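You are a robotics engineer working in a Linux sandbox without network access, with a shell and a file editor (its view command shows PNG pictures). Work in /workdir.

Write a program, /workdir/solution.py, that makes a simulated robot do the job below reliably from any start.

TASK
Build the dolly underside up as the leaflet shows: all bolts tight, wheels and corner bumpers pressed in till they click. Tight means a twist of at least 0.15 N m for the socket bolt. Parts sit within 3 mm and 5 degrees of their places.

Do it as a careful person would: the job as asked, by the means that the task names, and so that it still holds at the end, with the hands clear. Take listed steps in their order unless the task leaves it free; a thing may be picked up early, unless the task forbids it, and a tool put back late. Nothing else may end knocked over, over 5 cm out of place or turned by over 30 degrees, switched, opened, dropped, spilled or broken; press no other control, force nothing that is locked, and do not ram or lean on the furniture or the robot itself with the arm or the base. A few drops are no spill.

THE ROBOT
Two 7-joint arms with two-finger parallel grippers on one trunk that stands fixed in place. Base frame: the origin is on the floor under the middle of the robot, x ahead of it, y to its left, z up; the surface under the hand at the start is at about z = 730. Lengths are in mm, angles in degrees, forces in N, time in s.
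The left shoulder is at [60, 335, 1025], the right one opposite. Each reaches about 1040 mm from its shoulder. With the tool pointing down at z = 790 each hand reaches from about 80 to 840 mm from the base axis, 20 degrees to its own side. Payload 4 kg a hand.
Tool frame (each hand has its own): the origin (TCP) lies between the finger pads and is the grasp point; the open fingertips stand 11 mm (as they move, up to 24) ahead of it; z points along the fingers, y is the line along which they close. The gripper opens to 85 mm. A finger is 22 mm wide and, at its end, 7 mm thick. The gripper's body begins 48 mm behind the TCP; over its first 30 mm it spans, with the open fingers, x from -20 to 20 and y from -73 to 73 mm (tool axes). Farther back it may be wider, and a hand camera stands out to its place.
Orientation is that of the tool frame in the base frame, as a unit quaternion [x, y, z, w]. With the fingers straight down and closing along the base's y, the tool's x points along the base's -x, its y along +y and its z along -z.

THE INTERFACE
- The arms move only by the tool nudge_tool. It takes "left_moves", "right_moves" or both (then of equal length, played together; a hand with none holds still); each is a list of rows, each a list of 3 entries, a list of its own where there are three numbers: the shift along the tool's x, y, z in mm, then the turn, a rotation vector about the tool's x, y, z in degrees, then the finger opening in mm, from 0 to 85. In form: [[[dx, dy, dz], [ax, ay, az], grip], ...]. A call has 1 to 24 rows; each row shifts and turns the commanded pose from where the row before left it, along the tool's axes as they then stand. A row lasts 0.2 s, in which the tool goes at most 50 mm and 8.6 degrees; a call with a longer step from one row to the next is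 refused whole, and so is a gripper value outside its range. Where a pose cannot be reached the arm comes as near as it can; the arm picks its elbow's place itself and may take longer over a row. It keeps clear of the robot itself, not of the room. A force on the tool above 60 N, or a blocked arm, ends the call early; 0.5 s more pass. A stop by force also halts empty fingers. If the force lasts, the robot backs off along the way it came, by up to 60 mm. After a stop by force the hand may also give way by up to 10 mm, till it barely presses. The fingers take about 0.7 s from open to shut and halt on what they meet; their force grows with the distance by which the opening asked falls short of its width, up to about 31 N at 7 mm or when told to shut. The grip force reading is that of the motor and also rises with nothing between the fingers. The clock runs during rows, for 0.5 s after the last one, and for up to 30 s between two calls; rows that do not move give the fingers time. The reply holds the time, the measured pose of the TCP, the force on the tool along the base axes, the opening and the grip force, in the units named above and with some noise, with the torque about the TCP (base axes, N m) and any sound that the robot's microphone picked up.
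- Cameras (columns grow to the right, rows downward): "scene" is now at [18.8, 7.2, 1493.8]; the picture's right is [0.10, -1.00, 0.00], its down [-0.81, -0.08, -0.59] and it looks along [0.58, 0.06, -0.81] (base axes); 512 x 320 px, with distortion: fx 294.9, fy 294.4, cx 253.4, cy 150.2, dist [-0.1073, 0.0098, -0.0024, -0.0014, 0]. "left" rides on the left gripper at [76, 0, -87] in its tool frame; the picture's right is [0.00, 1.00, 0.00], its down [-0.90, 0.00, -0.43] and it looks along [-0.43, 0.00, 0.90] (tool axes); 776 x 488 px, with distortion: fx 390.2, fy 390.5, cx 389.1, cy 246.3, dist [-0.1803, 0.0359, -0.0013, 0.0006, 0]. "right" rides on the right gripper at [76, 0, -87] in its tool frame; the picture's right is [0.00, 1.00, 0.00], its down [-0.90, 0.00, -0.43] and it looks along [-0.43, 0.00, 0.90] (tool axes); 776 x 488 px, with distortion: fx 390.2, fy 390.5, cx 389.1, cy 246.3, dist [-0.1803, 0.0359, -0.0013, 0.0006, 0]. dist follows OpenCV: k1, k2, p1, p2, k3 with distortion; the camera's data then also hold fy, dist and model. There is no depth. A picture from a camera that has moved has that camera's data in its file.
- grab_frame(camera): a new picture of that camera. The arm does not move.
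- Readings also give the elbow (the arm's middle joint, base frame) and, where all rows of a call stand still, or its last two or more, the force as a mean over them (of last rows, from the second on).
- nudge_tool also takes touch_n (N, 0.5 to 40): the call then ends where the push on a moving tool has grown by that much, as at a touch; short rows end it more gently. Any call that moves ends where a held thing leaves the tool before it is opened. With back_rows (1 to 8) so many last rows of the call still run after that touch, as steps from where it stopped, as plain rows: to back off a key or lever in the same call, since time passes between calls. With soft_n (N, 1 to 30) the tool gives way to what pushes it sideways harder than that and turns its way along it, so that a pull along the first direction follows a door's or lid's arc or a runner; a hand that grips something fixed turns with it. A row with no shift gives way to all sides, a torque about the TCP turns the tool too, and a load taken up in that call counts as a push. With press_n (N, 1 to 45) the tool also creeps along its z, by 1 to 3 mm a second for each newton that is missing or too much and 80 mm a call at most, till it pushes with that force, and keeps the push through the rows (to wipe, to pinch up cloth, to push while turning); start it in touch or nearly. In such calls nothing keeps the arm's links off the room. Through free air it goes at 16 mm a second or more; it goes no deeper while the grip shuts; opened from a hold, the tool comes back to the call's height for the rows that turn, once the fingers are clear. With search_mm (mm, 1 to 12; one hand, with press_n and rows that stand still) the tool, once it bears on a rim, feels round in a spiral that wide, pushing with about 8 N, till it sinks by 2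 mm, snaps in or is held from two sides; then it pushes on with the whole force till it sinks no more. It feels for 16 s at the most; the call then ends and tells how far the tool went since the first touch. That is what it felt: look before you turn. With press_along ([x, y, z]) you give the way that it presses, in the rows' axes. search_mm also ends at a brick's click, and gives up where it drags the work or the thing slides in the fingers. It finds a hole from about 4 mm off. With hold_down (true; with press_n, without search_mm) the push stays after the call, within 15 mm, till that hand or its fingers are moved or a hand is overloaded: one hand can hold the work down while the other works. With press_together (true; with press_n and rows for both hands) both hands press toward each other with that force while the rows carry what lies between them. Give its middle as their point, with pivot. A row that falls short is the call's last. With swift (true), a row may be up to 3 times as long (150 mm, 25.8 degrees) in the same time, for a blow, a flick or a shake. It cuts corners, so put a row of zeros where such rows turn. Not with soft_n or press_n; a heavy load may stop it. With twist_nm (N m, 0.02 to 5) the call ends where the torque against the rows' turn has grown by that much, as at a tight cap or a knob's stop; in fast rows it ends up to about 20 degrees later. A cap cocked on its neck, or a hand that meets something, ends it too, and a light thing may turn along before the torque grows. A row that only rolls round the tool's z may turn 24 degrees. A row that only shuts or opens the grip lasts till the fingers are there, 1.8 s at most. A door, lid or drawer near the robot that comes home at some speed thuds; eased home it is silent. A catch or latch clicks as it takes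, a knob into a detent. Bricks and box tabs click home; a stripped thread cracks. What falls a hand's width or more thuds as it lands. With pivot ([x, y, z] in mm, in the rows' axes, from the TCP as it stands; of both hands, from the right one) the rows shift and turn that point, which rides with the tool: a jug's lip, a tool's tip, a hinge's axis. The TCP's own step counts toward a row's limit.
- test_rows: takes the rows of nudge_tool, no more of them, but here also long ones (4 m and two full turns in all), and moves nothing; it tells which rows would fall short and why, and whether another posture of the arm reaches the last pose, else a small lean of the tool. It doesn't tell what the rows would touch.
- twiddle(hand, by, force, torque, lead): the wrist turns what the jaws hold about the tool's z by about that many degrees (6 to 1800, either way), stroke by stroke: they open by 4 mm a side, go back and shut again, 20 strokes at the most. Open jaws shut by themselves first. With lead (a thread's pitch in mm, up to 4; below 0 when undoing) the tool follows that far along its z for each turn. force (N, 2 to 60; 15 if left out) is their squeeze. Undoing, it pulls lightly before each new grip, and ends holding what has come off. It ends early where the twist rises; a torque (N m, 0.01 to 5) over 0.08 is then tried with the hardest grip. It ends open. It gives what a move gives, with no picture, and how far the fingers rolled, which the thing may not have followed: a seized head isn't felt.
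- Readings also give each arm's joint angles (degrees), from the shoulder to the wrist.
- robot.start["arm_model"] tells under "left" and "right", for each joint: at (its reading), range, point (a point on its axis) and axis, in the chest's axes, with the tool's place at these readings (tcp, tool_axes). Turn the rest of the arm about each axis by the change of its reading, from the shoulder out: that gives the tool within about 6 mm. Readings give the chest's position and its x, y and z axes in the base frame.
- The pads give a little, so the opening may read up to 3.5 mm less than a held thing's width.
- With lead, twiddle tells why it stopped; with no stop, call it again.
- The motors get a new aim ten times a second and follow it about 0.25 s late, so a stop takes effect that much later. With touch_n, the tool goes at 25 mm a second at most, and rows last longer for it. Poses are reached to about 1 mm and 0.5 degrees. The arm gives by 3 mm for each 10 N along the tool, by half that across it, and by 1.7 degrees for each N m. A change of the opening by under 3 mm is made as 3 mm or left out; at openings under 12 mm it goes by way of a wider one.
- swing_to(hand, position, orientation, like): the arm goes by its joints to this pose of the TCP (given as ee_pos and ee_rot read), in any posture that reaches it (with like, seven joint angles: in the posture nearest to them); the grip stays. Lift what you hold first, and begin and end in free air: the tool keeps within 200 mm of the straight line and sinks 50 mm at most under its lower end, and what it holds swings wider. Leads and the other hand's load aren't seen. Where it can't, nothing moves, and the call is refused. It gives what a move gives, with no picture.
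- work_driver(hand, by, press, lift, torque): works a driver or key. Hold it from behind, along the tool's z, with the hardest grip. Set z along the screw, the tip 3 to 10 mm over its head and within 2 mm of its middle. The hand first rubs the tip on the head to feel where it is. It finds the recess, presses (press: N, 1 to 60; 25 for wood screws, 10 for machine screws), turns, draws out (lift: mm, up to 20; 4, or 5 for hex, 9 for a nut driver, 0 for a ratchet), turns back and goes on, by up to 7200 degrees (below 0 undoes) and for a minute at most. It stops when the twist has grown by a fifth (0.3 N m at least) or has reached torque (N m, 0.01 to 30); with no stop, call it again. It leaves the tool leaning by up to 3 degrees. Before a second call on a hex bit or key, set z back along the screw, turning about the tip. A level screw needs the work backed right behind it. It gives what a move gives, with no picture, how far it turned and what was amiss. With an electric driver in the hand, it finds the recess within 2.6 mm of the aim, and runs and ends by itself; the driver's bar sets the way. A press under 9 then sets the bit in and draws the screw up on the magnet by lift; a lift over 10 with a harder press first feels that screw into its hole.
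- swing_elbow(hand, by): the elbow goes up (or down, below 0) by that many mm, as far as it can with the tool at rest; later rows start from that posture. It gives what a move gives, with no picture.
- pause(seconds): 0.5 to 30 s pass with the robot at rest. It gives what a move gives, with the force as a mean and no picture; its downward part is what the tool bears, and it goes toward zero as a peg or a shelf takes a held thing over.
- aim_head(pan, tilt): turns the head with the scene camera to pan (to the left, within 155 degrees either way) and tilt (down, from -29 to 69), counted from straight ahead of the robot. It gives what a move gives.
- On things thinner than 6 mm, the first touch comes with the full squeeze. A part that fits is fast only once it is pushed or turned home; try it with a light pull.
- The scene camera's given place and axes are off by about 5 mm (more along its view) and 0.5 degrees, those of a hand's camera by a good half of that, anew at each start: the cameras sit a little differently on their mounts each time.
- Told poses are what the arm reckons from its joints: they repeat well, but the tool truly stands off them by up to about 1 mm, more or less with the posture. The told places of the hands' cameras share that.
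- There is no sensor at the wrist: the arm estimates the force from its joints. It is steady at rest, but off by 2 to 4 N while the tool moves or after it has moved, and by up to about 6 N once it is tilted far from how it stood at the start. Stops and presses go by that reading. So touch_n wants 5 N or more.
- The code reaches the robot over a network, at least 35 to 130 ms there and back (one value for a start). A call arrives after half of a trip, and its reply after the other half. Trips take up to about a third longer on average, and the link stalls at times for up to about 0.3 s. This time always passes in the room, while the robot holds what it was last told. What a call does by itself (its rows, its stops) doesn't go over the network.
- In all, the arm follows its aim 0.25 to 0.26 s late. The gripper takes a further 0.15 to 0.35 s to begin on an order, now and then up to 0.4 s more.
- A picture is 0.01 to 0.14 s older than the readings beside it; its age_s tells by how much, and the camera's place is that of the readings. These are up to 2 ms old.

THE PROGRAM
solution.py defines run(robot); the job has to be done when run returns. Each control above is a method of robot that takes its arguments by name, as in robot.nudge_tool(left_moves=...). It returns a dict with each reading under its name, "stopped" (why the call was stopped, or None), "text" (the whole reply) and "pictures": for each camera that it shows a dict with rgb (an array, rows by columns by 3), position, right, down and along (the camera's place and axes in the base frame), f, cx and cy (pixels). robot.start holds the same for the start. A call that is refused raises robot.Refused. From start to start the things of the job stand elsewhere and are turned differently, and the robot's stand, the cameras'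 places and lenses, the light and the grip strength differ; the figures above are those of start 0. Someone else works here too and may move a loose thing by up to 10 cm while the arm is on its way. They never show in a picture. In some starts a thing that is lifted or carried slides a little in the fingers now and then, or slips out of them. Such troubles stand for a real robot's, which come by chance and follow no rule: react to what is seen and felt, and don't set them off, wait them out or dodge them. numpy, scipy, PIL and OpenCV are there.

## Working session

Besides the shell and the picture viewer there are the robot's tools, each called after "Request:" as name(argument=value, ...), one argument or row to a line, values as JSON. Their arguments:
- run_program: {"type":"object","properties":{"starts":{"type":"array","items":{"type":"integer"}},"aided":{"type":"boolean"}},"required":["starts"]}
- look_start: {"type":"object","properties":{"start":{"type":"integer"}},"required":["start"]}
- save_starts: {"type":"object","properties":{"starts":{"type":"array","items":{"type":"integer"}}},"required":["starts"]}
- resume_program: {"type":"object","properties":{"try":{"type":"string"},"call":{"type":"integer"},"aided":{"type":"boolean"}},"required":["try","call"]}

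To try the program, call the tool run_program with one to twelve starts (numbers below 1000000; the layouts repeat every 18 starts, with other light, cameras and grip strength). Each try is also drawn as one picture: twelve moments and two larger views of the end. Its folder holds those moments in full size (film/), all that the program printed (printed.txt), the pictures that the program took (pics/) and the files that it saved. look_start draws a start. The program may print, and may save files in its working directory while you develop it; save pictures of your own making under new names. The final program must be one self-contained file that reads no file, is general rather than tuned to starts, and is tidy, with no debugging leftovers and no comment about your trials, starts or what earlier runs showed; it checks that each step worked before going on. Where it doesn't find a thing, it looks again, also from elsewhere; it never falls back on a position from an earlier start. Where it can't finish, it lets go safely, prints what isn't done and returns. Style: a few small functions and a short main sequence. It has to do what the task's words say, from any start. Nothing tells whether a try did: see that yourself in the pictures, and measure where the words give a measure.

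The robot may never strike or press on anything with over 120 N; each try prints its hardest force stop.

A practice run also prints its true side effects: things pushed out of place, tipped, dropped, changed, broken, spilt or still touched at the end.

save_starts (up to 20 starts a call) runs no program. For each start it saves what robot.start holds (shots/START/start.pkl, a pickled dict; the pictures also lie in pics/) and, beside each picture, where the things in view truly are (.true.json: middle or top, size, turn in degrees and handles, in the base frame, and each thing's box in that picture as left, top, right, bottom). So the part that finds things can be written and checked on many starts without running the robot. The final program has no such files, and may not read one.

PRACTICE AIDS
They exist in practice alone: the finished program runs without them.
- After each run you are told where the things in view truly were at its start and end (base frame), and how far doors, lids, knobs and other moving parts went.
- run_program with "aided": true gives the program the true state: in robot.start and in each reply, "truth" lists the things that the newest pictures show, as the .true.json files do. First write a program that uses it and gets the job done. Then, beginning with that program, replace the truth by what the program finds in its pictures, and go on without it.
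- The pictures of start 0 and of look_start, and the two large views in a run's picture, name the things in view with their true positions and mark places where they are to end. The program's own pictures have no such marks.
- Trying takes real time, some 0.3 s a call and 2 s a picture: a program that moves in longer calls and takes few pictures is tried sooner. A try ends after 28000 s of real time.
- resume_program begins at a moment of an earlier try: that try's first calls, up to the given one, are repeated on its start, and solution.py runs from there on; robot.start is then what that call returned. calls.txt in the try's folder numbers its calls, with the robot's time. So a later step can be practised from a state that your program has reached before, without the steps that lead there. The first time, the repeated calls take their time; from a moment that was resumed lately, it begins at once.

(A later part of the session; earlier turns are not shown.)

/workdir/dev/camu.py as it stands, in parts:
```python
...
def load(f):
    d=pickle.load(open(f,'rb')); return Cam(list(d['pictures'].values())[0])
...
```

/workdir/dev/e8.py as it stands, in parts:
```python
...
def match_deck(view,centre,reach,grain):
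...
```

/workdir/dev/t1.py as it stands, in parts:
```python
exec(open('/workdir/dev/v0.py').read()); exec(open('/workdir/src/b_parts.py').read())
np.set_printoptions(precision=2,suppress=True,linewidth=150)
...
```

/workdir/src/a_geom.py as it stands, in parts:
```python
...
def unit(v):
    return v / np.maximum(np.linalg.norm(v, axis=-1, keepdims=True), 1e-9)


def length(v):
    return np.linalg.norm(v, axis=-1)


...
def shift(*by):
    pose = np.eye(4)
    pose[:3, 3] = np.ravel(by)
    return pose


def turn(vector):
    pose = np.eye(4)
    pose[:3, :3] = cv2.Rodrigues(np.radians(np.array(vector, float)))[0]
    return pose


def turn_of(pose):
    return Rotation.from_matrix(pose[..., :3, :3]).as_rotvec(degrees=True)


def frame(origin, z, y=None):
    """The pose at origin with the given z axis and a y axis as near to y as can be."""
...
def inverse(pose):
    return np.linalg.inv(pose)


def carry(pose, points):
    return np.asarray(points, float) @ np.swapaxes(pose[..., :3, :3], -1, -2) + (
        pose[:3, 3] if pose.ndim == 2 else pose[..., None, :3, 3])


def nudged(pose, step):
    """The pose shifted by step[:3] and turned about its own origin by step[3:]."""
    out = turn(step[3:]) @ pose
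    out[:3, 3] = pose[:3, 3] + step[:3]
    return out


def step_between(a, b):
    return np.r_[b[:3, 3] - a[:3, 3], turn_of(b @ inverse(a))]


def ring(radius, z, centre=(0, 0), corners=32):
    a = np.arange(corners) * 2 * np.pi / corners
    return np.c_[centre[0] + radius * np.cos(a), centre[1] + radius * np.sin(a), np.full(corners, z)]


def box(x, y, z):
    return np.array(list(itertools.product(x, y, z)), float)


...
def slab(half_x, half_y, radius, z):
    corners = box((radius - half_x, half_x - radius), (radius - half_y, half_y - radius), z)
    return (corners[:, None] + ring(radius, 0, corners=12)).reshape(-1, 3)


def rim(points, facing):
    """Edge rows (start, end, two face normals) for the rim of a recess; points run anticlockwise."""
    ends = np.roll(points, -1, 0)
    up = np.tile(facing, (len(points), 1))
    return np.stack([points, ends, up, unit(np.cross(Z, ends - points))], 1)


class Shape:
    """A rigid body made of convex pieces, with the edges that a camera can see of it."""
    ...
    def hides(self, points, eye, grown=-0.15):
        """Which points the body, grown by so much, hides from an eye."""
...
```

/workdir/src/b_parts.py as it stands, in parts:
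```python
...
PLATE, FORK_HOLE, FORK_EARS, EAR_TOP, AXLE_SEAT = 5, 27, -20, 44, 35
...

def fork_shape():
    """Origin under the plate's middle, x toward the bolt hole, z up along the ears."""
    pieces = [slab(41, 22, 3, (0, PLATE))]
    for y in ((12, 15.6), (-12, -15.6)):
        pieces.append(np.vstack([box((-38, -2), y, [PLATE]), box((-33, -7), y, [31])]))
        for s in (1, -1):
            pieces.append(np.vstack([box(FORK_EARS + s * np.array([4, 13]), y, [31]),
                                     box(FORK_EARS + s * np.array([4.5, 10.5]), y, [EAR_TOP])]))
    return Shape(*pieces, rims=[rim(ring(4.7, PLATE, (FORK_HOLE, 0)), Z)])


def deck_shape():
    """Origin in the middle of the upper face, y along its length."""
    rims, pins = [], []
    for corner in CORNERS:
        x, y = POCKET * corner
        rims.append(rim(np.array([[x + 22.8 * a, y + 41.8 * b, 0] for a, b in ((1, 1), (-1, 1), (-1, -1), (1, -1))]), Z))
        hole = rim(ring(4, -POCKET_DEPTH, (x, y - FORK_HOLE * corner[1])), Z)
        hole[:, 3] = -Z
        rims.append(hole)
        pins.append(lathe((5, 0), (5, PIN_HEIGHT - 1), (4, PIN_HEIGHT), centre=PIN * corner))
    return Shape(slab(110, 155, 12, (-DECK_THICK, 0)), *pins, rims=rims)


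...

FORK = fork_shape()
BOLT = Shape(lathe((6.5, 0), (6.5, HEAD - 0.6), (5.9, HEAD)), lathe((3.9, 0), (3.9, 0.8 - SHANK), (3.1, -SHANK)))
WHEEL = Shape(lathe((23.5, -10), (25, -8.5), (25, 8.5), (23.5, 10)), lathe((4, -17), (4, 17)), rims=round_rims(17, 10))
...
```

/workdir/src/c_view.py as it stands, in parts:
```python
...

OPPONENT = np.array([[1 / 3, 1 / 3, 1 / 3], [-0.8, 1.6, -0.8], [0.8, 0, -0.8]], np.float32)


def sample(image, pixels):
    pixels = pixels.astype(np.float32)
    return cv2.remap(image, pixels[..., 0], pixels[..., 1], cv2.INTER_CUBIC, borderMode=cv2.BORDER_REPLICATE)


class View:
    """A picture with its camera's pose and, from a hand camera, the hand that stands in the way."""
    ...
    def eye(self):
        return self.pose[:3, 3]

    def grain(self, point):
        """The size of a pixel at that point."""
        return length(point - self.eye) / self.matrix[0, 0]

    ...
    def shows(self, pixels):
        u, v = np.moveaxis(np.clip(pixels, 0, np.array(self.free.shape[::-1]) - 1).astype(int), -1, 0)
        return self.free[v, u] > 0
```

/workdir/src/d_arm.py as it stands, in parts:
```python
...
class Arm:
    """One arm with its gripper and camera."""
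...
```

View /workdir/view/a.png

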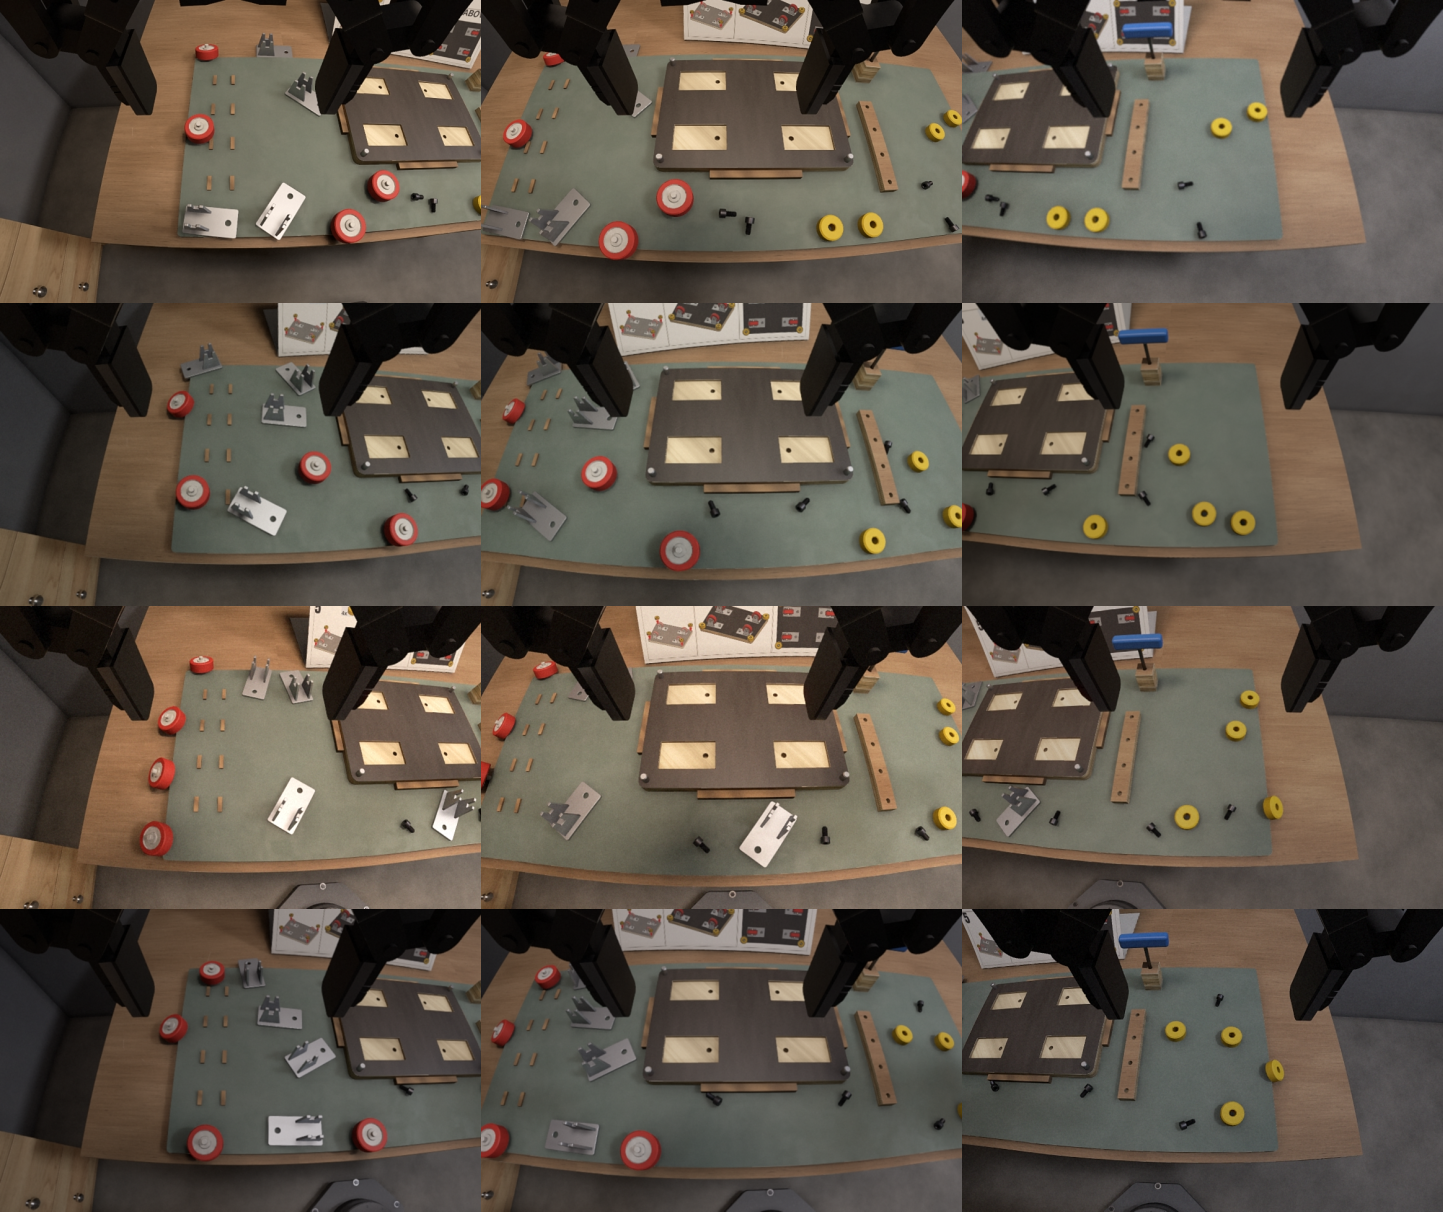

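```bash
cd /workdir; python3 - <<'E'
s=open('src/c_view.py').read()
s+='''
    def edges(self, pixels, normals, reach):
        """For each pixel, the places along its normal where the colour changes, and how surely it does."""
        offsets = np.arange(-reach - 1, reach + 1.1, 0.5)
        lines = pixels[:, None] + offsets[:, None] * normals[:, None]
        colours = sum(sample(self.colours, lines + side * normals[:, None, ::-1] * (1, -1)) for side in (-1, 0, 1)) / 3
        change = length(colours[:, 2:] - colours[:, :-2]) / (colours[:, 1:-1, 0] + 20)
        before, here, after = change[:, :-2], change[:, 1:-1], change[:, 2:]
        places = offsets[2:-2] + 0.25 * (before - after) / np.minimum(before - 2 * here + after, -1e-6)
        peaks = (here > before) & (here >= after) & self.shows(lines[:, 2:-2])
        return np.where(peaks, places, 0), peaks * here ** 2 / (here ** 2 + FAINT ** 2)

    def outline(self, shape, pose, others=(), spacing=3):
        """The shape's edge points in sight (in its own frame), with their pixels and normals in the picture."""
        spacing = max(spacing * self.grain(carry(pose, shape.middle)), shape.radius / 80)
        points, tangents = shape.outline(carry(inverse(pose), self.eye), spacing)
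        placed = carry(pose, points)
        pixels = self.pixels(placed)
        seen = self.shows(pixels) & ((placed - self.eye) @ self.pose[:3, 2] > 30)
        for other in others:
            back = inverse(other.pose)
            seen[seen] = ~other.shape.hides(carry(back, placed[seen]), carry(back, self.eye), other.blur)
        along = unit(self.pixels(carry(pose, points + tangents / 5)) - pixels)
        return points[seen], pixels[seen], along[seen, ::-1] * (1, -1)


def fit(shape, views, model, slack, reach, others=()):
    """Lays the shape's edges on those in the views.

    model(step, view) gives the shape's pose, slack how far each entry of step may be from zero, and reach how
    far off (mm) the edges may lie. Returns the step and the share of the outline that the views bear out.
    """
    step = np.zeros(len(slack))
    for narrowing in (1, 0.6, 0.3, 0.1, 0):
        rates, places, surenesses, widths = [], [], [], []
        for view in views:
            pose = model(step, view)
            points, pixels, normals = view.outline(shape, pose, others)
            if len(points):
                width = min(1.5 + narrowing * reach / view.grain(carry(pose, points).mean(0)), 14)
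                found = view.edges(pixels, normals, 14 * narrowing + 2)
                moved = [view.pixels(carry(model(step + tiny, view), points)) for tiny in np.eye(len(step)) / 100]
                rates.append(100 * np.sum((moved - pixels) * normals, -1).T)
                places.append(found[0]), surenesses.append(found[1]), widths.append(np.full(len(points), width))
        if sum(map(len, rates)) < 12:
            return step, 0
        rates, places, surenesses, widths = map(np.concatenate, (rates, places, surenesses, widths))
        change, stiffness = np.zeros(len(step)), np.diag(1 / np.square(slack))
        for share in (0.8, 0.7, 0.6, 0.5, 0.4):
            support = surenesses * np.exp(-0.5 * ((places - (rates @ change)[:, None]) / (share * widths[:, None])) ** 2)
            weighted = rates.T * support.max(1) / (share * widths) ** 2 / 4
            nearest = places[np.arange(len(places)), support.argmax(1)]
            change = np.linalg.solve(weighted @ rates + stiffness, weighted @ nearest - stiffness @ step)
        step += change
    return step, support.max(1).mean()


def locate(shape, pose, views, slack, others=()):
    """The shape's pose as the views show it, within slack (mm, degrees) of the given one, and how well it fits."""
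    middle = pose @ shift(shape.middle)
    step, match = fit(shape, views, lambda step, view: nudged(middle, step) @ shift(-shape.middle),
                      np.repeat(slack, 3), min(slack[0] + slack[1] / 10, 8), others)
    return nudged(middle, step) @ shift(-shape.middle), match
'''
s=s.replace("np.float32)\n\n\ndef sample","np.float32)\nFAINT = 0.04\n\n\ndef sample")
open('src/c_view.py','w').write(s)
E
cat > dev/lib.py <<'E'
import pickle,glob,json,time,sys,types
for f in sorted(glob.glob('/workdir/src/*.py')): exec(compile(open(f).read(),f,'exec'))
np.set_printoptions(precision=2,suppress=True,linewidth=170)
MO={'left':shift(-.24,1.02,-3.2)@turn([-.16,.09,-.36]),'right':shift(2.5,2.16,2.5)@turn([-.2,.27,-.24])}
def oldview(f):
    d=pickle.load(open(f,'rb')); p,R,w=d['pose']; T=shift(p); T[:3,:3]=R
    side,pic=list(d['pictures'].items())[0]
    told=frame(pic['position'],pic['along'],pic['down'])
    return View(pic,types.SimpleNamespace(lens_error=MO[side],lens=inverse(T)@told,opening=w))
def draw(v,items,size=600,pad=10,gamma=.7,dots=True):
    uvs=[v.outline(s,T,spacing=1.5)[1] for s,T in items]; a=np.vstack(uvs+[v.pixels(carry(items[0][1],items[0][0].middle))[None]])
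    lo=np.clip(a.min(0)-pad,0,np.array(v.rgb.shape[1::-1])-20).astype(int); hi=np.clip(a.max(0)+pad,lo+10,v.rgb.shape[1::-1]).astype(int)
    scale=size/max(hi-lo)
    im=cv2.resize(v.rgb[lo[1]:hi[1],lo[0]:hi[0],::-1],None,fx=scale,fy=scale,interpolation=cv2.INTER_CUBIC)
    im=(255*(im/255.)**gamma).astype(np.uint8)
    if dots:
      for uv,c in zip(uvs,[(0,255,0),(255,0,255),(255,255,0),(0,0,255)]*9):
        for u in ((uv-lo+.5)*scale-.5): cv2.circle(im,tuple(np.round(u).astype(int)),1 if size>450 else 0,c,-1)
    return np.pad(im[:size,:size],((0,max(0,size-im.shape[0])),(0,max(0,size-im.shape[1])),(0,0)))
def sheet(ims,cols,out='/workdir/view/a.png'):
    ims=list(ims)+[np.zeros_like(ims[0])]*(-len(ims)%cols)
    cv2.imwrite(out,np.vstack([np.hstack(ims[i:i+cols]) for i in range(0,len(ims),cols)]))
E
ls runs/00[4568]_start0/*.pkl runs/010_start0/*.pkl | tr '\n' ' ' | sed 's#runs/##g'; cat shots/0/pics/000_scene.true.json | head -c 1500
cat > dev/t3.py <<'E'
exec(open('/workdir/dev/lib.py').read())
r4='runs/004_start0/'
V=[oldview(r4+f'fork{i}.pkl') for i in range(3)]
t=time.time(); T,m=locate(FORK,shift(418,90,742)@turn(28*Z),V,(5,10)); print(T,m,time.time()-t)
ims=[draw(v,[(FORK,T)],700) for v in V[1:]]
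V=[oldview(r4+'wheel0.pkl'),V[0],V[1]]
T,m=locate(WHEEL,shift(449,289,759),V,(5,10)); print(T,m); ims+=[draw(v,[(WHEEL,T)],700) for v in V[::2]]
sheet(ims,2)
E
python3 dev/t3.py
```

```text
004_start0/bolt0.pkl 004_start0/bump0.pkl 004_start0/deck.pkl 004_start0/fork0.pkl 004_start0/fork1.pkl 004_start0/fork2.pkl 004_start0/key0.pkl 004_start0/leaf0.pkl 004_start0/leaf1.pkl 004_start0/leaf2.pkl 004_start0/leaf3.pkl 004_start0/wheel0.pkl 005_start0/fing0.pkl 005_start0/fing13.pkl 005_start0/fing30.pkl 005_start0/fing36.pkl 005_start0/fing50.pkl 005_start0/fing60.pkl 005_start0/fing8.pkl 005_start0/fing85.pkl 005_start0/held.pkl 005_start0/held2.pkl 005_start0/pre.pkl 005_start0/side0.pkl 005_start0/side1.pkl 005_start0/side2.pkl 005_start0/side3.pkl 005_start0/side4.pkl 005_start0/turn0.pkl 005_start0/turn1.pkl 005_start0/turn2.pkl 006_start0/cal_left0.pkl 006_start0/cal_left1.pkl 006_start0/cal_left10.pkl 006_start0/cal_left2.pkl 006_start0/cal_left3.pkl 006_start0/cal_left4.pkl 006_start0/cal_left5.pkl 006_start0/cal_left6.pkl 006_start0/cal_left7.pkl 006_start0/cal_left8.pkl 006_start0/cal_left9.pkl 006_start0/cal_right0.pkl 006_start0/cal_right1.pkl 006_start0/cal_right10.pkl 006_start0/cal_right2.pkl 006_start0/cal_right3.pkl 006_start0/cal_right4.pkl 006_start0/cal_right5.pkl 006_start0/cal_right6.pkl 006_start0/cal_right7.pkl 006_start0/cal_right8.pkl 006_start0/cal_right9.pkl 006_start0/hand0.pkl 006_start0/hand1.pkl 006_start0/hand2.pkl 006_start0/wheelin.pkl 006_start0/wheelside.pkl 008_start0/b_at.pkl 008_start0/b_free.pkl 008_start0/b_held.pkl 008_start0/b_in.pkl 008_start0/b_over.pkl 008_start0/b_pre.pkl 008_start0/b_top.pkl 008_start0/f_done.pkl 008_start0/f_held.pkl 008_start0/f_in.pkl 008_start0/f_over.pkl 010_start0/p_done.pkl 010_start0/p_held.pkl 010_start0/p_in.pkl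 010_start0/p_over.pkl 010_start0/p_touch.pkl 010_start0/w_at.pkl 010_start0/w_done.pkl 010_start0/w_held.pkl 010_start0/w_in.pkl 010_start0/w_over.pkl 010_start0/w_over0.pkl 010_start0/w_pre.pkl 010_start0/w_touch.pkl {"time_s": 0.0, "things": [{"name": "castor fork", "centre": [415.0, 92.0, 764.0], "size": [82.0, 44.0, 44.0], "yaw": 24.0, "tilt": 0, "foot_top_z": [742.0, 786.0], "box": [227, 176, 249, 204]}, {"name": "castor fork", "centre": [373.0, 207.0, 764.0], "size": [82.0, 44.0, 44.0], "yaw": -92.0, "tilt": 0, "foot_top_z": [742.0, 786.0], "box": [179, 186, 211, 208]}, {"name": "castor fork", "centre": [680.0, 336.0, 764.0], "size": [82.0, 44.0, 44.0], "yaw": -165.0, "tilt": 0, "foot_top_z": [742.0, 786.0], "box": [170, 101, 184, 126]}, {"name": "castor fork", "centre": [773.0, 322.0, 752.0], "size": [82.0, 44.0, 44.0], "yaw": 87.0, "tilt": 0, "foot_top_z": [730.0, 774.0], "box": [176, 95, 200, 106]}, {"name": "socket bolt", "centre": [510.0, -406.0, 741.0], "size": [13.0, 13.0, 24.0], "yaw": -141.0, "tilt": 119, "foot_top_z": [729.0, 753.0], "box": [401, 171, 407, 180]}, {"name": "castor wheel", "centre": [692.0, 465.0, 759.0], "size": [50.0, 34.0, 50.0], "yaw": 12.0, "tilt": 90, "foot_top_z": [742.0, 776.0], "box": [135, 103, 150, 116]}, {"name": "corner bumper", "centre": [385.0, -217.0, 750.0], "size": [36.0, 36.0, 16.0], "yaw": 158.0, "tilt": 0, "foot_top_z": [742.0, 758.0], "box": [340, 200, 354, 214]}, {"name": "socket bolt", "centre": [503.0, -329.0, 747.0], "size": [13.0, 13.0, 24.0], "yaw": 99.0, "tilt": 78, "foot_top_z": [737.0, 758.0], "box": [377, 170, 384, 178]}, {"name": "castor wheel", "centre": [518.0, 484.0, 759.0], "size": [50.0, 34.0, 50.0], "yaw": 113.0, "tilt":[[  0.91  -0.41   0.01 415.89]
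 [  0.41   0.91   0.01  92.34]
 [ -0.02  -0.     1.   742.86]
 [  0.     0.     0.     1.  ]] 0.4812132290107544 0.1108999252319336
[[  1.     0.    -0.01 448.73]
 [ -0.     1.    -0.01 289.59]
 [  0.01   0.01   1.   760.64]
 [  0.     0.     0.     1.  ]] 0.6631480695243578
```

View /workdir/view/a.png

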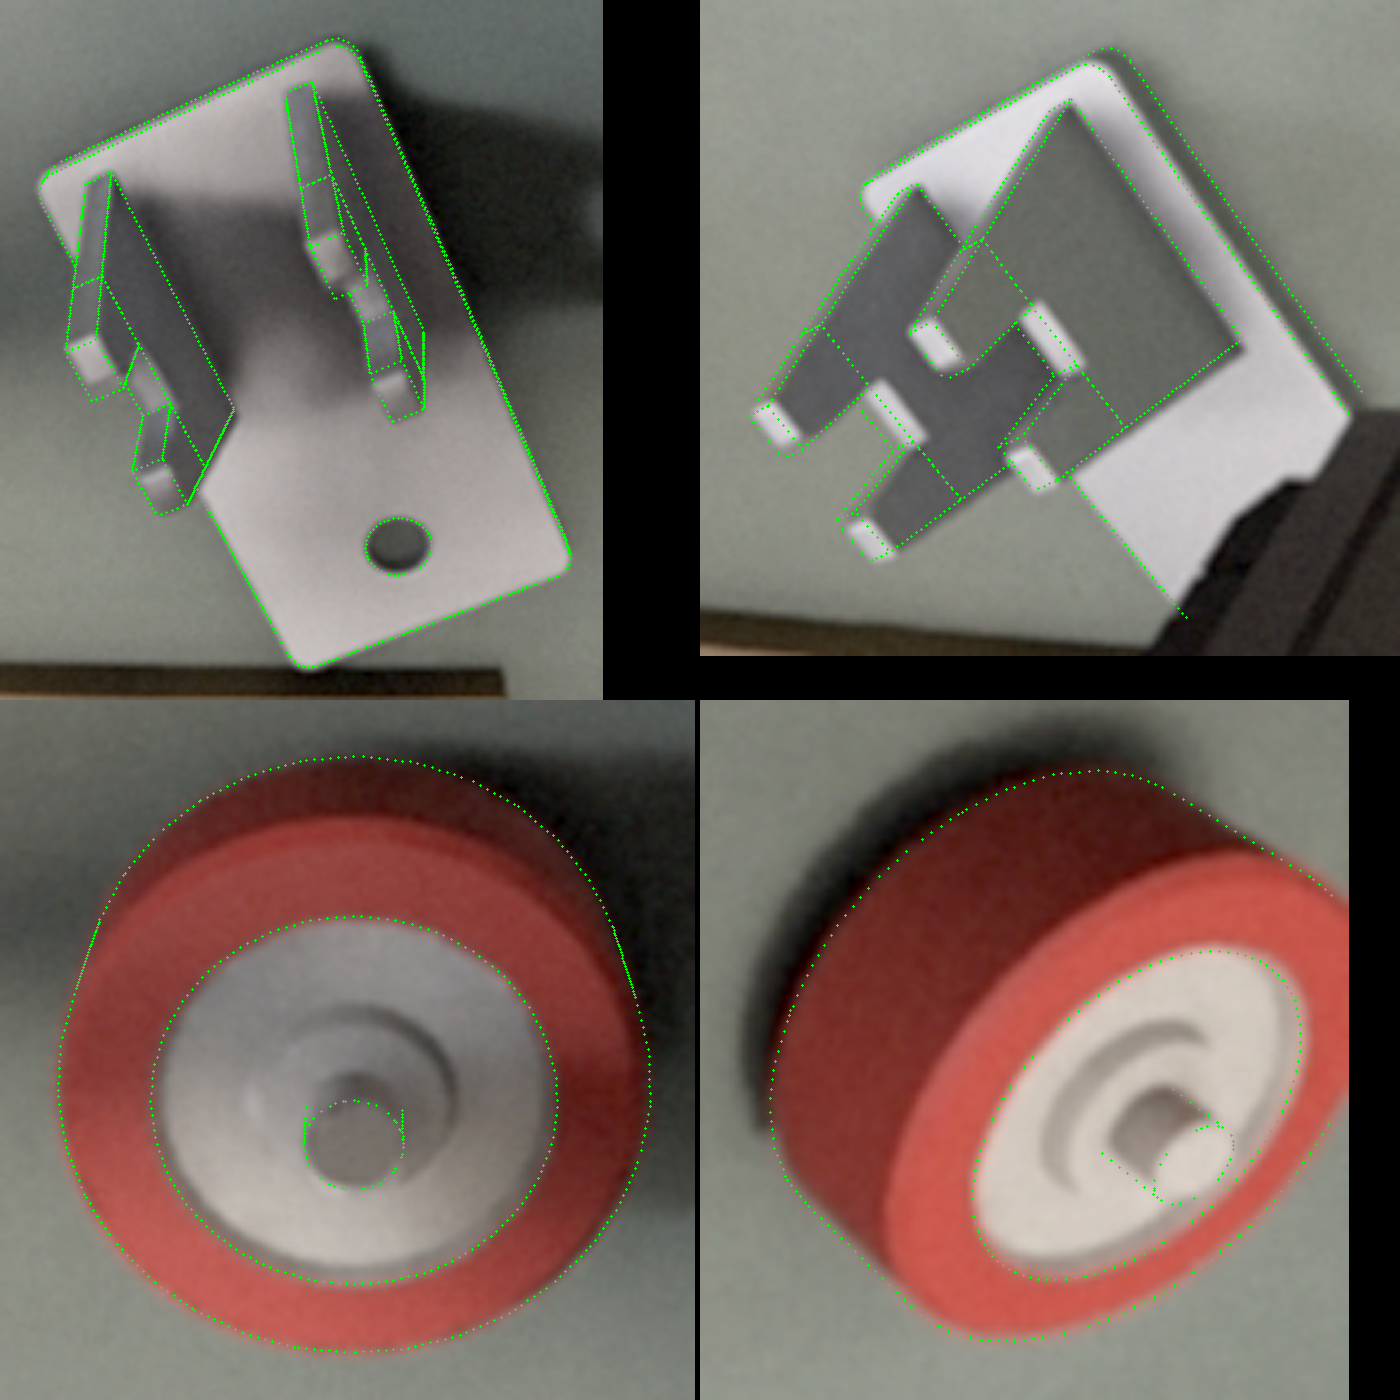

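```bash
cd /workdir; python3 - <<'E'
s=open('src/b_parts.py').read()
a=s.index('def fork_shape'); b=s.index('def deck_shape')
s=s[:a]+'''def fork_shape():
    """Origin under the plate's middle, x toward the bolt hole, z up along the ears."""
    pieces, slot = [slab(41, 22, 3, (0, PLATE))], 32
    for y in ((12, 15.6), (-12, -15.6)):
        pieces.append(np.vstack([box((-38, -2), y, [PLATE]), box((-32.5, -7.5), y, [slot])]))
        for s in (1, -1):
            pieces.append(np.vstack([box(FORK_EARS + s * np.array([4.6, 12.5]), y, [slot]),
                                     box(FORK_EARS + s * np.array([4.6, 10]), y, [EAR_TOP])]))
    shape = Shape(*pieces, rims=[rim(ring(4.7, PLATE, (FORK_HOLE, 0)), Z)])
    shape.edges = shape.edges[(shape.edges[:, :2, 2] != slot).any(1)]
    return shape


'''+s[b:]
s=s.replace("FORK = fork_shape()","DECK, FORK = deck_shape(), fork_shape()")
open('src/b_parts.py','w').write(s)
E
cat >> dev/lib.py <<'E'
def load_survey(run):
    d=pickle.load(open(f'/workdir/runs/{run}/survey.pkl','rb')); rob=types.SimpleNamespace(start=d['start'])
    arms={s:Arm(rob,s) for s in ('left','right')}; V={}
    for tag,side,p,op,pose,j in d['views']:
        arms[side].opening=op; V[side,tag]=View(p,arms[side])
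    return d,arms,V
E
cat > dev/t4.py <<'E'
exec(open('/workdir/dev/lib.py').read())
src=open('dev/e8.py').read(); exec(src[:src.index('def run')])
def calibrate(deck,views,zs=30):
    for reach in (16,3):
        def model(step,view): return view.pose@inverse(view.pose@nudged(np.eye(4),step[6:]))@nudged(deck,step[:6])
        step,m=fit(DECK,views,model,[20,20,zs,.3,.3,5]+[3]*3+[.4]*3 ,reach)
        deck=nudged(deck,step[:6])
        for v in views: v.pose=v.pose@nudged(np.eye(4),step[6:])
    return deck,m,step_between(np.eye(4),inverse(v.told)@v.pose)
ims=[];out={}
for s in range(6):
    d,arms,V=load_survey(f'011_start{s}')
    D=match_deck(View(d['scene']),(600,0,760),300,4)[1]
    for side in arms:
        views=[V[side,i] for i in (0,2,3,4,5)]; t=time.time()
        T,m,e=calibrate(D,views); print(s,side,T[:3,3],turn_of(T),round(m,2),e,round(time.time()-t,1))
        V[side,1].pose=V[side,1].told@nudged(np.eye(4),e)
        out[s,side]=T,e
    if s in (0,1,3,4):
        g=np.stack([*np.meshgrid(np.arange(220,-300,-1.5),np.arange(540,-540,-1.5),indexing='ij')],-1); g=np.dstack([g,np.full(g.shape[:2],-18)])
        im=np.zeros(g.shape,np.uint8)
        for k in (('left',2),('right',1),('left',1),('left',0),('right',0)):
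            px=V[k].pixels(carry(out[s,k[0]][0],g)); ok=V[k].shows(px)&(g[...,1]*(1 if k[0]=='left' else -1)>(150 if k[1]<2 else -999)); im[ok]=sample(V[k].rgb,px)[ok]
        for x in range(-300,221,100): cv2.line(im,(0,int((220-x)/1.5)),(999,int((220-x)/1.5)),(255,255,0),1)
        for y in range(-500,501,100): cv2.line(im,(int((540-y)/1.5),0),(int((540-y)/1.5),999),(255,255,0),1)
        ims.append(im[...,::-1])
sheet(ims,2); pickle.dump(out,open('view/cal.pkl','wb'))
E
python3 dev/t4.py
```

```text
0 left [585.26  50.86 760.08] [-0.03 -0.06  0.08] 0.65 [ 0.58  0.78 -2.74 -0.15 -0.1  -0.28] 0.6
0 right [585.25  50.75 757.72] [-0.08 -0.09 -0.  ] 0.7 [ 3.58  1.47  2.93 -0.33  0.06 -0.18] 0.6
1 left [685.13  99.92 760.29] [-0.03  0.02 -0.05] 0.74 [-1.02  1.33 -2.34 -0.01 -0.13  0.16] 0.5
1 right [684.47 100.39 757.82] [-0.09  0.05 -0.12] 0.6 [-1.39  2.27  2.83 -0.42 -0.13 -0.16] 0.5
2 left [684.63 100.42 760.17] [-0.05  0.06  0.09] 0.7 [-2.69  1.57  4.47 -0.17  0.27  0.11] 0.6
2 right [684.07 100.68 759.34] [-0.02  0.06  0.04] 0.65 [ 0.9  -2.25 -5.28  0.19 -0.13 -0.04] 0.5
3 left [534.94   0.45 760.88] [ 0.02 -0.01  0.04] 0.74 [-0.8   1.72  5.67 -0.16  0.11  0.1 ] 0.5
3 right [535.79   0.82 758.09] [-0.14 -0.26 -0.04] 0.73 [-0.58 -3.49  1.11 -0.35  0.24 -0.38] 0.6
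4 left [534.8  149.67 760.56] [-0.06 -0.16 -0.04] 0.68 [-0.41 -0.72  4.85 -0.03 -0.08 -0.14] 0.5
4 right [535.78 150.21 758.37] [-0.03 -0.17 -0.04] 0.73 [ 4.13 -0.54  1.26  0.09  0.11 -0.31] 0.5
5 left [535.23   0.18 759.32] [-0.07  0.04  0.08] 0.72 [  2.75  -2.19 -11.14   0.13  -0.17   0.17] 0.5
5 right [535.24   0.29 758.4 ] [-0.09 -0.02  0.03] 0.7 [-1.59 -0.58  3.14 -0.04 -0.07 -0.33] 0.5
```

View /workdir/view/a.png

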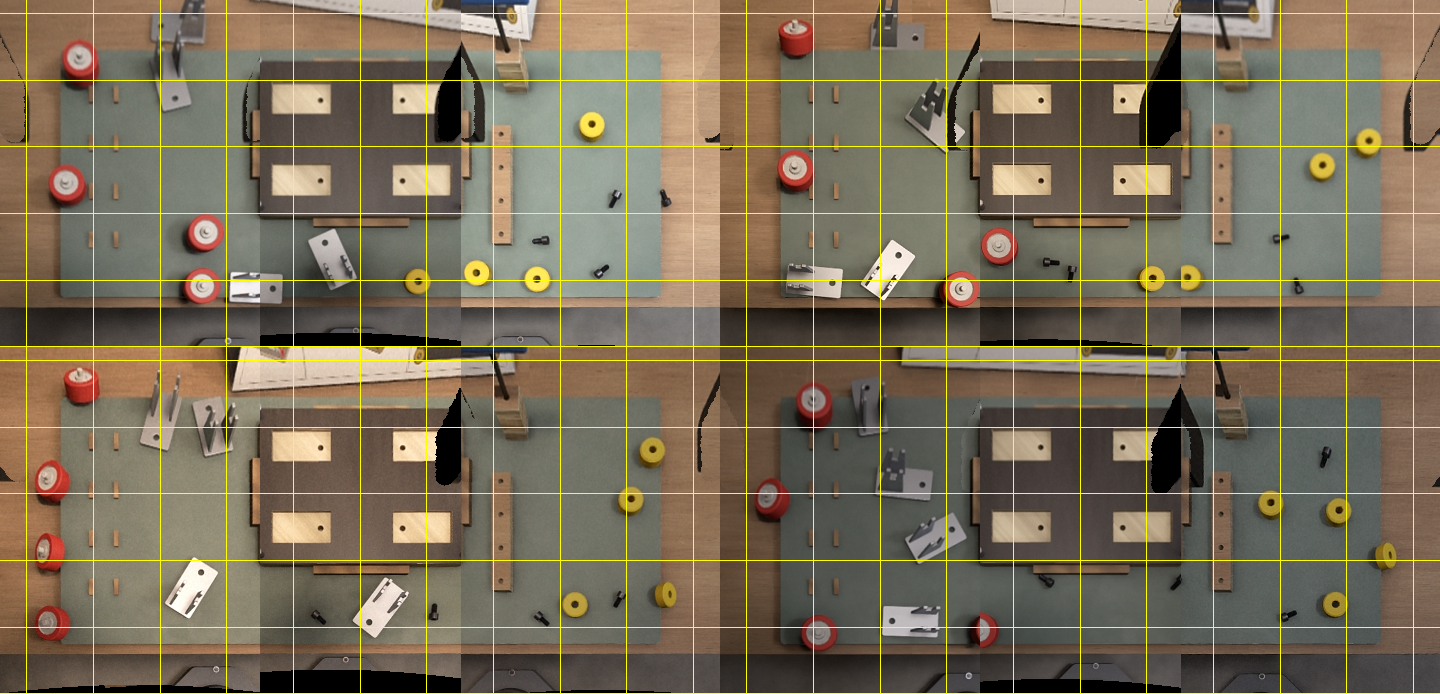

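```bash
cd /workdir; cat > dev/t5.py <<'E'
exec(open('/workdir/dev/lib.py').read())
cal=pickle.load(open('view/cal.pkl','rb')); VV=[]
for s in (0,1,4,5):
    d,arms,V=load_survey(f'011_start{s}')
    for (side,tag),v in V.items():
        T,e=cal[s,side]; v.pose=inverse(T)@v.told@nudged(np.eye(4),e); v.s=s; v.k=(side,tag); VV.append(v)
ims=[]
for name,b in dict(rack=((-145,33),(-226,-200),(-18,-5)),strip=((-122,-111),(-72,72),(-18,-10)),side=((-50,50),(156,167),(-18,-10)),chock=((-148,-128),(362,368),(-18,-13)),block=((80,110),(-250,-220),(-18,30)),mat=((-225,145),(-450,450),(-30,-18))).items():
    b=np.array(b,float)
    for it in range(3):
        S=Shape(box(*b)); sz=b[:,1]-b[:,0]
        def model(st,v): return shift(b[:,0]+st[:3])@np.diag([*(1+(st[3:]-st[:3])/sz),1])@shift(-b[:,0])
        st,m=fit(S,VV,model,[3,3,.1 if name!='mat' else 1,3,3,3],3,[types.SimpleNamespace(shape=DECK,pose=np.eye(4),blur=.5)]); b=b+st.reshape(2,3).T
    print(name,b.ravel(),m)
    v=min(VV,key=lambda v:v.grain(b.mean(1))+9*(not v.shows(v.pixels(b.mean(1))))); ims.append(draw(v,[(Shape(box(*b)),np.eye(4))],460,pad=40 if name=='block' else 15))
sheet(ims,3)
for f in sorted(glob.glob('shots/*/pics/000_scene.true.json'))[:2]: print([t for t in json.load(open(f))['things'] if t['name'] not in ('castor fork','castor wheel','socket bolt','corner bumper')])
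E
python3 dev/t5.py
```

```text
rack [-147.83   22.24 -228.62 -202.07  -16.89   -3.82] 0.7673947384430421
strip [-121.84 -110.27  -70.17   69.86  -16.54   -7.92] 0.721734094099008
side [-49.74  49.67 154.93 166.78 -17.62  -7.69] 0.6951171240189252
chock [-151.57 -128.18  363.02  369.78  -17.76  -13.29] 0.6690249716758574
block [  79.3   111.26 -251.17 -219.78  -17.69   29.29] 0.5368173223711523
mat [-224.75  144.78 -450.03  449.84  -19.4   -17.38] 0.6548841686283902
[]
[]
```

View /workdir/view/a.png

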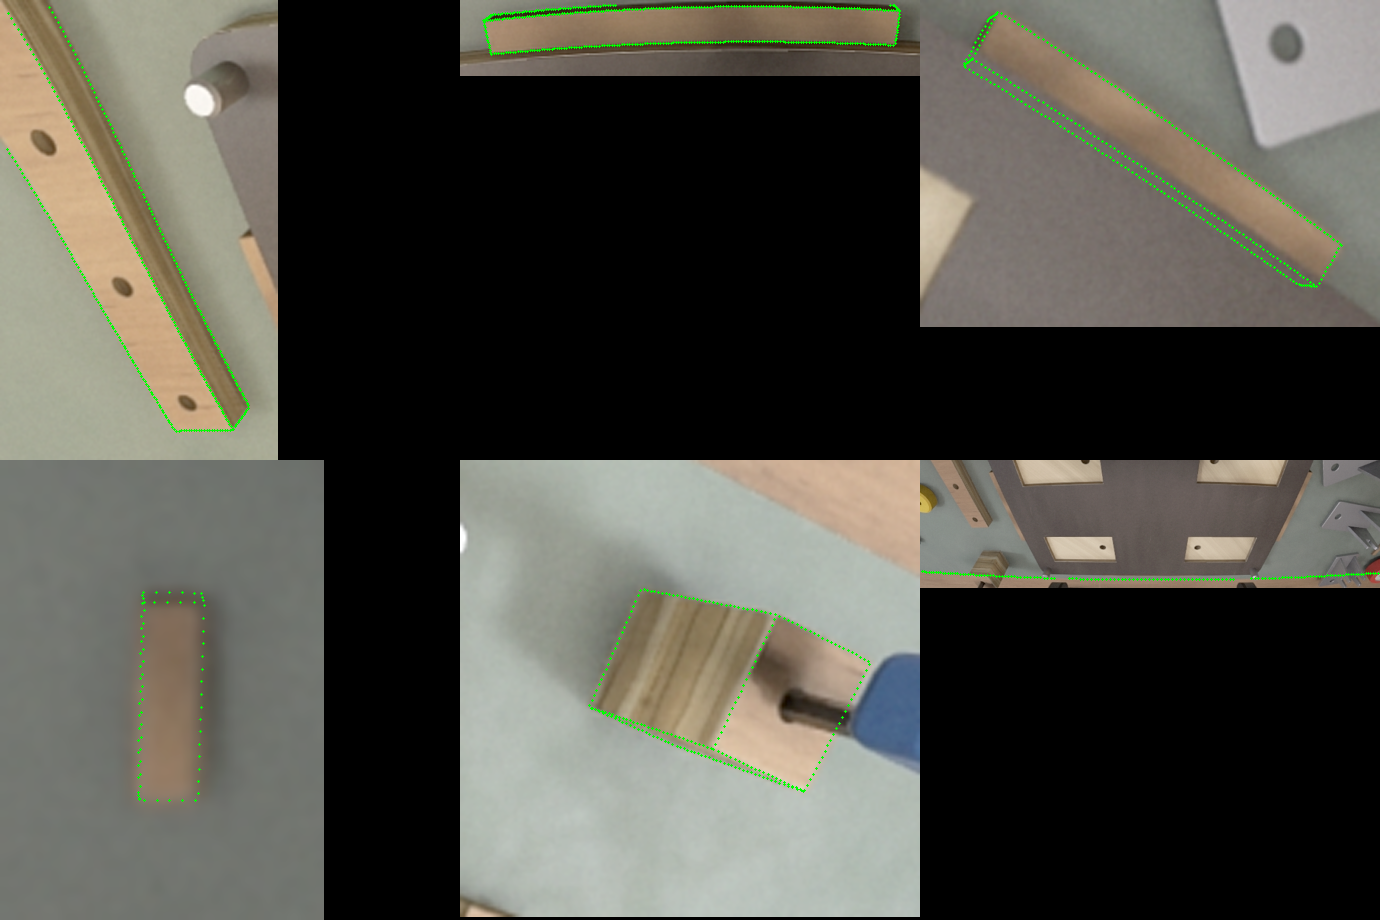

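```bash
cd /workdir; cat dev/e5.py; cut -c1-420 runs/008_start0/printed.txt | sed -n '1,60p' | grep -n -i -E "b_|bolt|search|touch" | head -20
```

```text
def say(d):
    skip=('joint angles','elbow','chest','head pan','ee_rot')
    print('   | '+' | '.join(l for l in d['text'].split('\n') if not any(s in l for s in skip) and not l.startswith(say.other)))
def exact(A,p,R,**k):
    A.go(p,R,**k); A.go(p,R)
def swing(A,p,R,like):
    A.take(A.r.swing_to(hand=A.n,position=list(map(float,p)),orientation=Rot.from_matrix(R).as_quat().tolist(),like=like))
def run(robot):
    L=H(robot,'left'); R=H(robot,'right')
    say.other='right'
    R.go([450,-350,1000],DOWN)
    Rg=Rz(24.3)@DOWN; c=np.array([415.6,92.3,742])+Rz(24.3)@[-20,0,38]
    L.go(c+[0,0,100],Rg,grip=55); exact(L,c,Rg); L.shut(0); L.go(c+[0,0,40],Rg); L.look('f_held')
    Rg=Rz(90.2)@DOWN; c=np.array([527.6,-35.2,755])+Rz(90.2)@[-20,0,38]
    L.go(c+[0,0,27],Rg,step=30); exact(L,c+[0,0,8],Rg); L.look('f_over')
    say(L.send([[[0,0,0],[0,0,0],0]]*2,press_n=12,search_mm=3)); L.look('f_in')
    L.shut(50); L.go(c+[0,0,80],Rg); L.look('f_done')
    L.go([520,200,950],Rz(0)@DOWN)
    say.other='left'
    b=np.array([0,.978,-.21]); h=np.array([443.6,-224.3,748.2])-4*b
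    Rg=Rz(-90)@DOWN@Ry(35); hin=np.array([-1.3,0,21]); c=h-Rg@hin
    R.go(c+[0,0,120],Rz(-90)@DOWN,grip=30); R.go(c+[0,0,30],Rg); R.look('b_pre'); exact(R,c+[0,0,1],Rg); R.go(c,Rg); R.look('b_at'); R.shut(0); R.go(c+[0,0,50],Rg); R.look('b_held')
    bin_=Rg.T@b; print('b in hand',bin_)
    th=np.degrees(np.arctan2(bin_[0],bin_[2])); Rp=DOWN@Ry(-th); print(Rp@bin_)
    hole=np.array([527.5,-8.2,760]); c=hole+[0,0,20]-Rp@hin
    R.go([450,-120,880],Rp,step=30); R.go(c+[0,0,50],Rp,step=30); exact(R,c+[0,0,3],Rp); R.look('b_over')
    Rl=Rz(-20)@DOWN@Ry(-15)
    say(R.send([[[0,0,0],[0,0,0],0]]*2,press_n=8,search_mm=4,press_along=bin_.tolist())); R.look('b_in')
    R.shut(25); R.go(R.p-Rp[:,2]*30,Rp); R.look('b_free')
    R.go(hole+[0,0,70],DOWN); R.look('b_top')
11:   | clock: 29.8 | left_ee_pos: [528.8, -55.4, 792.9] | left_wrist_force: [-0.5, 0.6, -2.3] | left_mean force: [0.06, -0.15, 4.72] | left_torque: [0.12, 0.15, -0.17] | left_grip_width: 31.3 | left_grasp_force: 30.7 | left joints allow a turn about the tool's z of: [150.0, -260.0] | the left tool went since the first touch: [1.6, -0.1, -0.2] | stopped in row 2 (left hand): it sank and bears again, or is held from two 
28:   | clock: 71.5 | right_ee_pos: [512.2, -7.1, 785.1] | right_wrist_force: [-3.4, 1.7, 10.0] | right_mean force: [-0.46, -0.44, 9.21] | right_torque: [0.05, 0.52, -0.04] | right_grip_width: 13.0 | right_grasp_force: 31.0 | right joints allow a turn about the tool's z of: [210.0, -150.0] | the right tool went since the first touch: [0.4, 0.8, -1.4]
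```

```bash
cd /workdir; python3 dev/show.py view/a.png 0.9 0 runs/008_start0/b_at.pkl runs/008_start0/b_held.pkl runs/008_start0/b_over.pkl runs/008_start0/b_top.pkl; cat dev/show.py
```

```text
import sys,pickle,cv2,numpy as np
# show.py out scale rot files...
out,scale,rot=sys.argv[1],float(sys.argv[2]),int(sys.argv[3])
ims=[]
for f in sys.argv[4:]:
    if f.endswith('.pkl'):
        d=pickle.load(open(f,'rb')); im=list(d['pictures'].values())[0]['rgb'][:,:,::-1].copy()
    else: im=cv2.imread(f)
    if rot: im=im[::-1,::-1].copy()
    im=cv2.resize(im,None,fx=scale,fy=scale,interpolation=cv2.INTER_CUBIC)
    cv2.putText(im,f.split('/')[-1],(5,20),0,0.6,(0,255,255),2)
    ims.append(im)
c=1 if len(ims)==1 else 2 if scale>=0.9 else 3 if scale>0.6 else 4
while len(ims)%c: ims.append(ims[0]*0)
cv2.imwrite(out,np.vstack([np.hstack(ims[i:i+c]) for i in range(0,len(ims),c)]))
```

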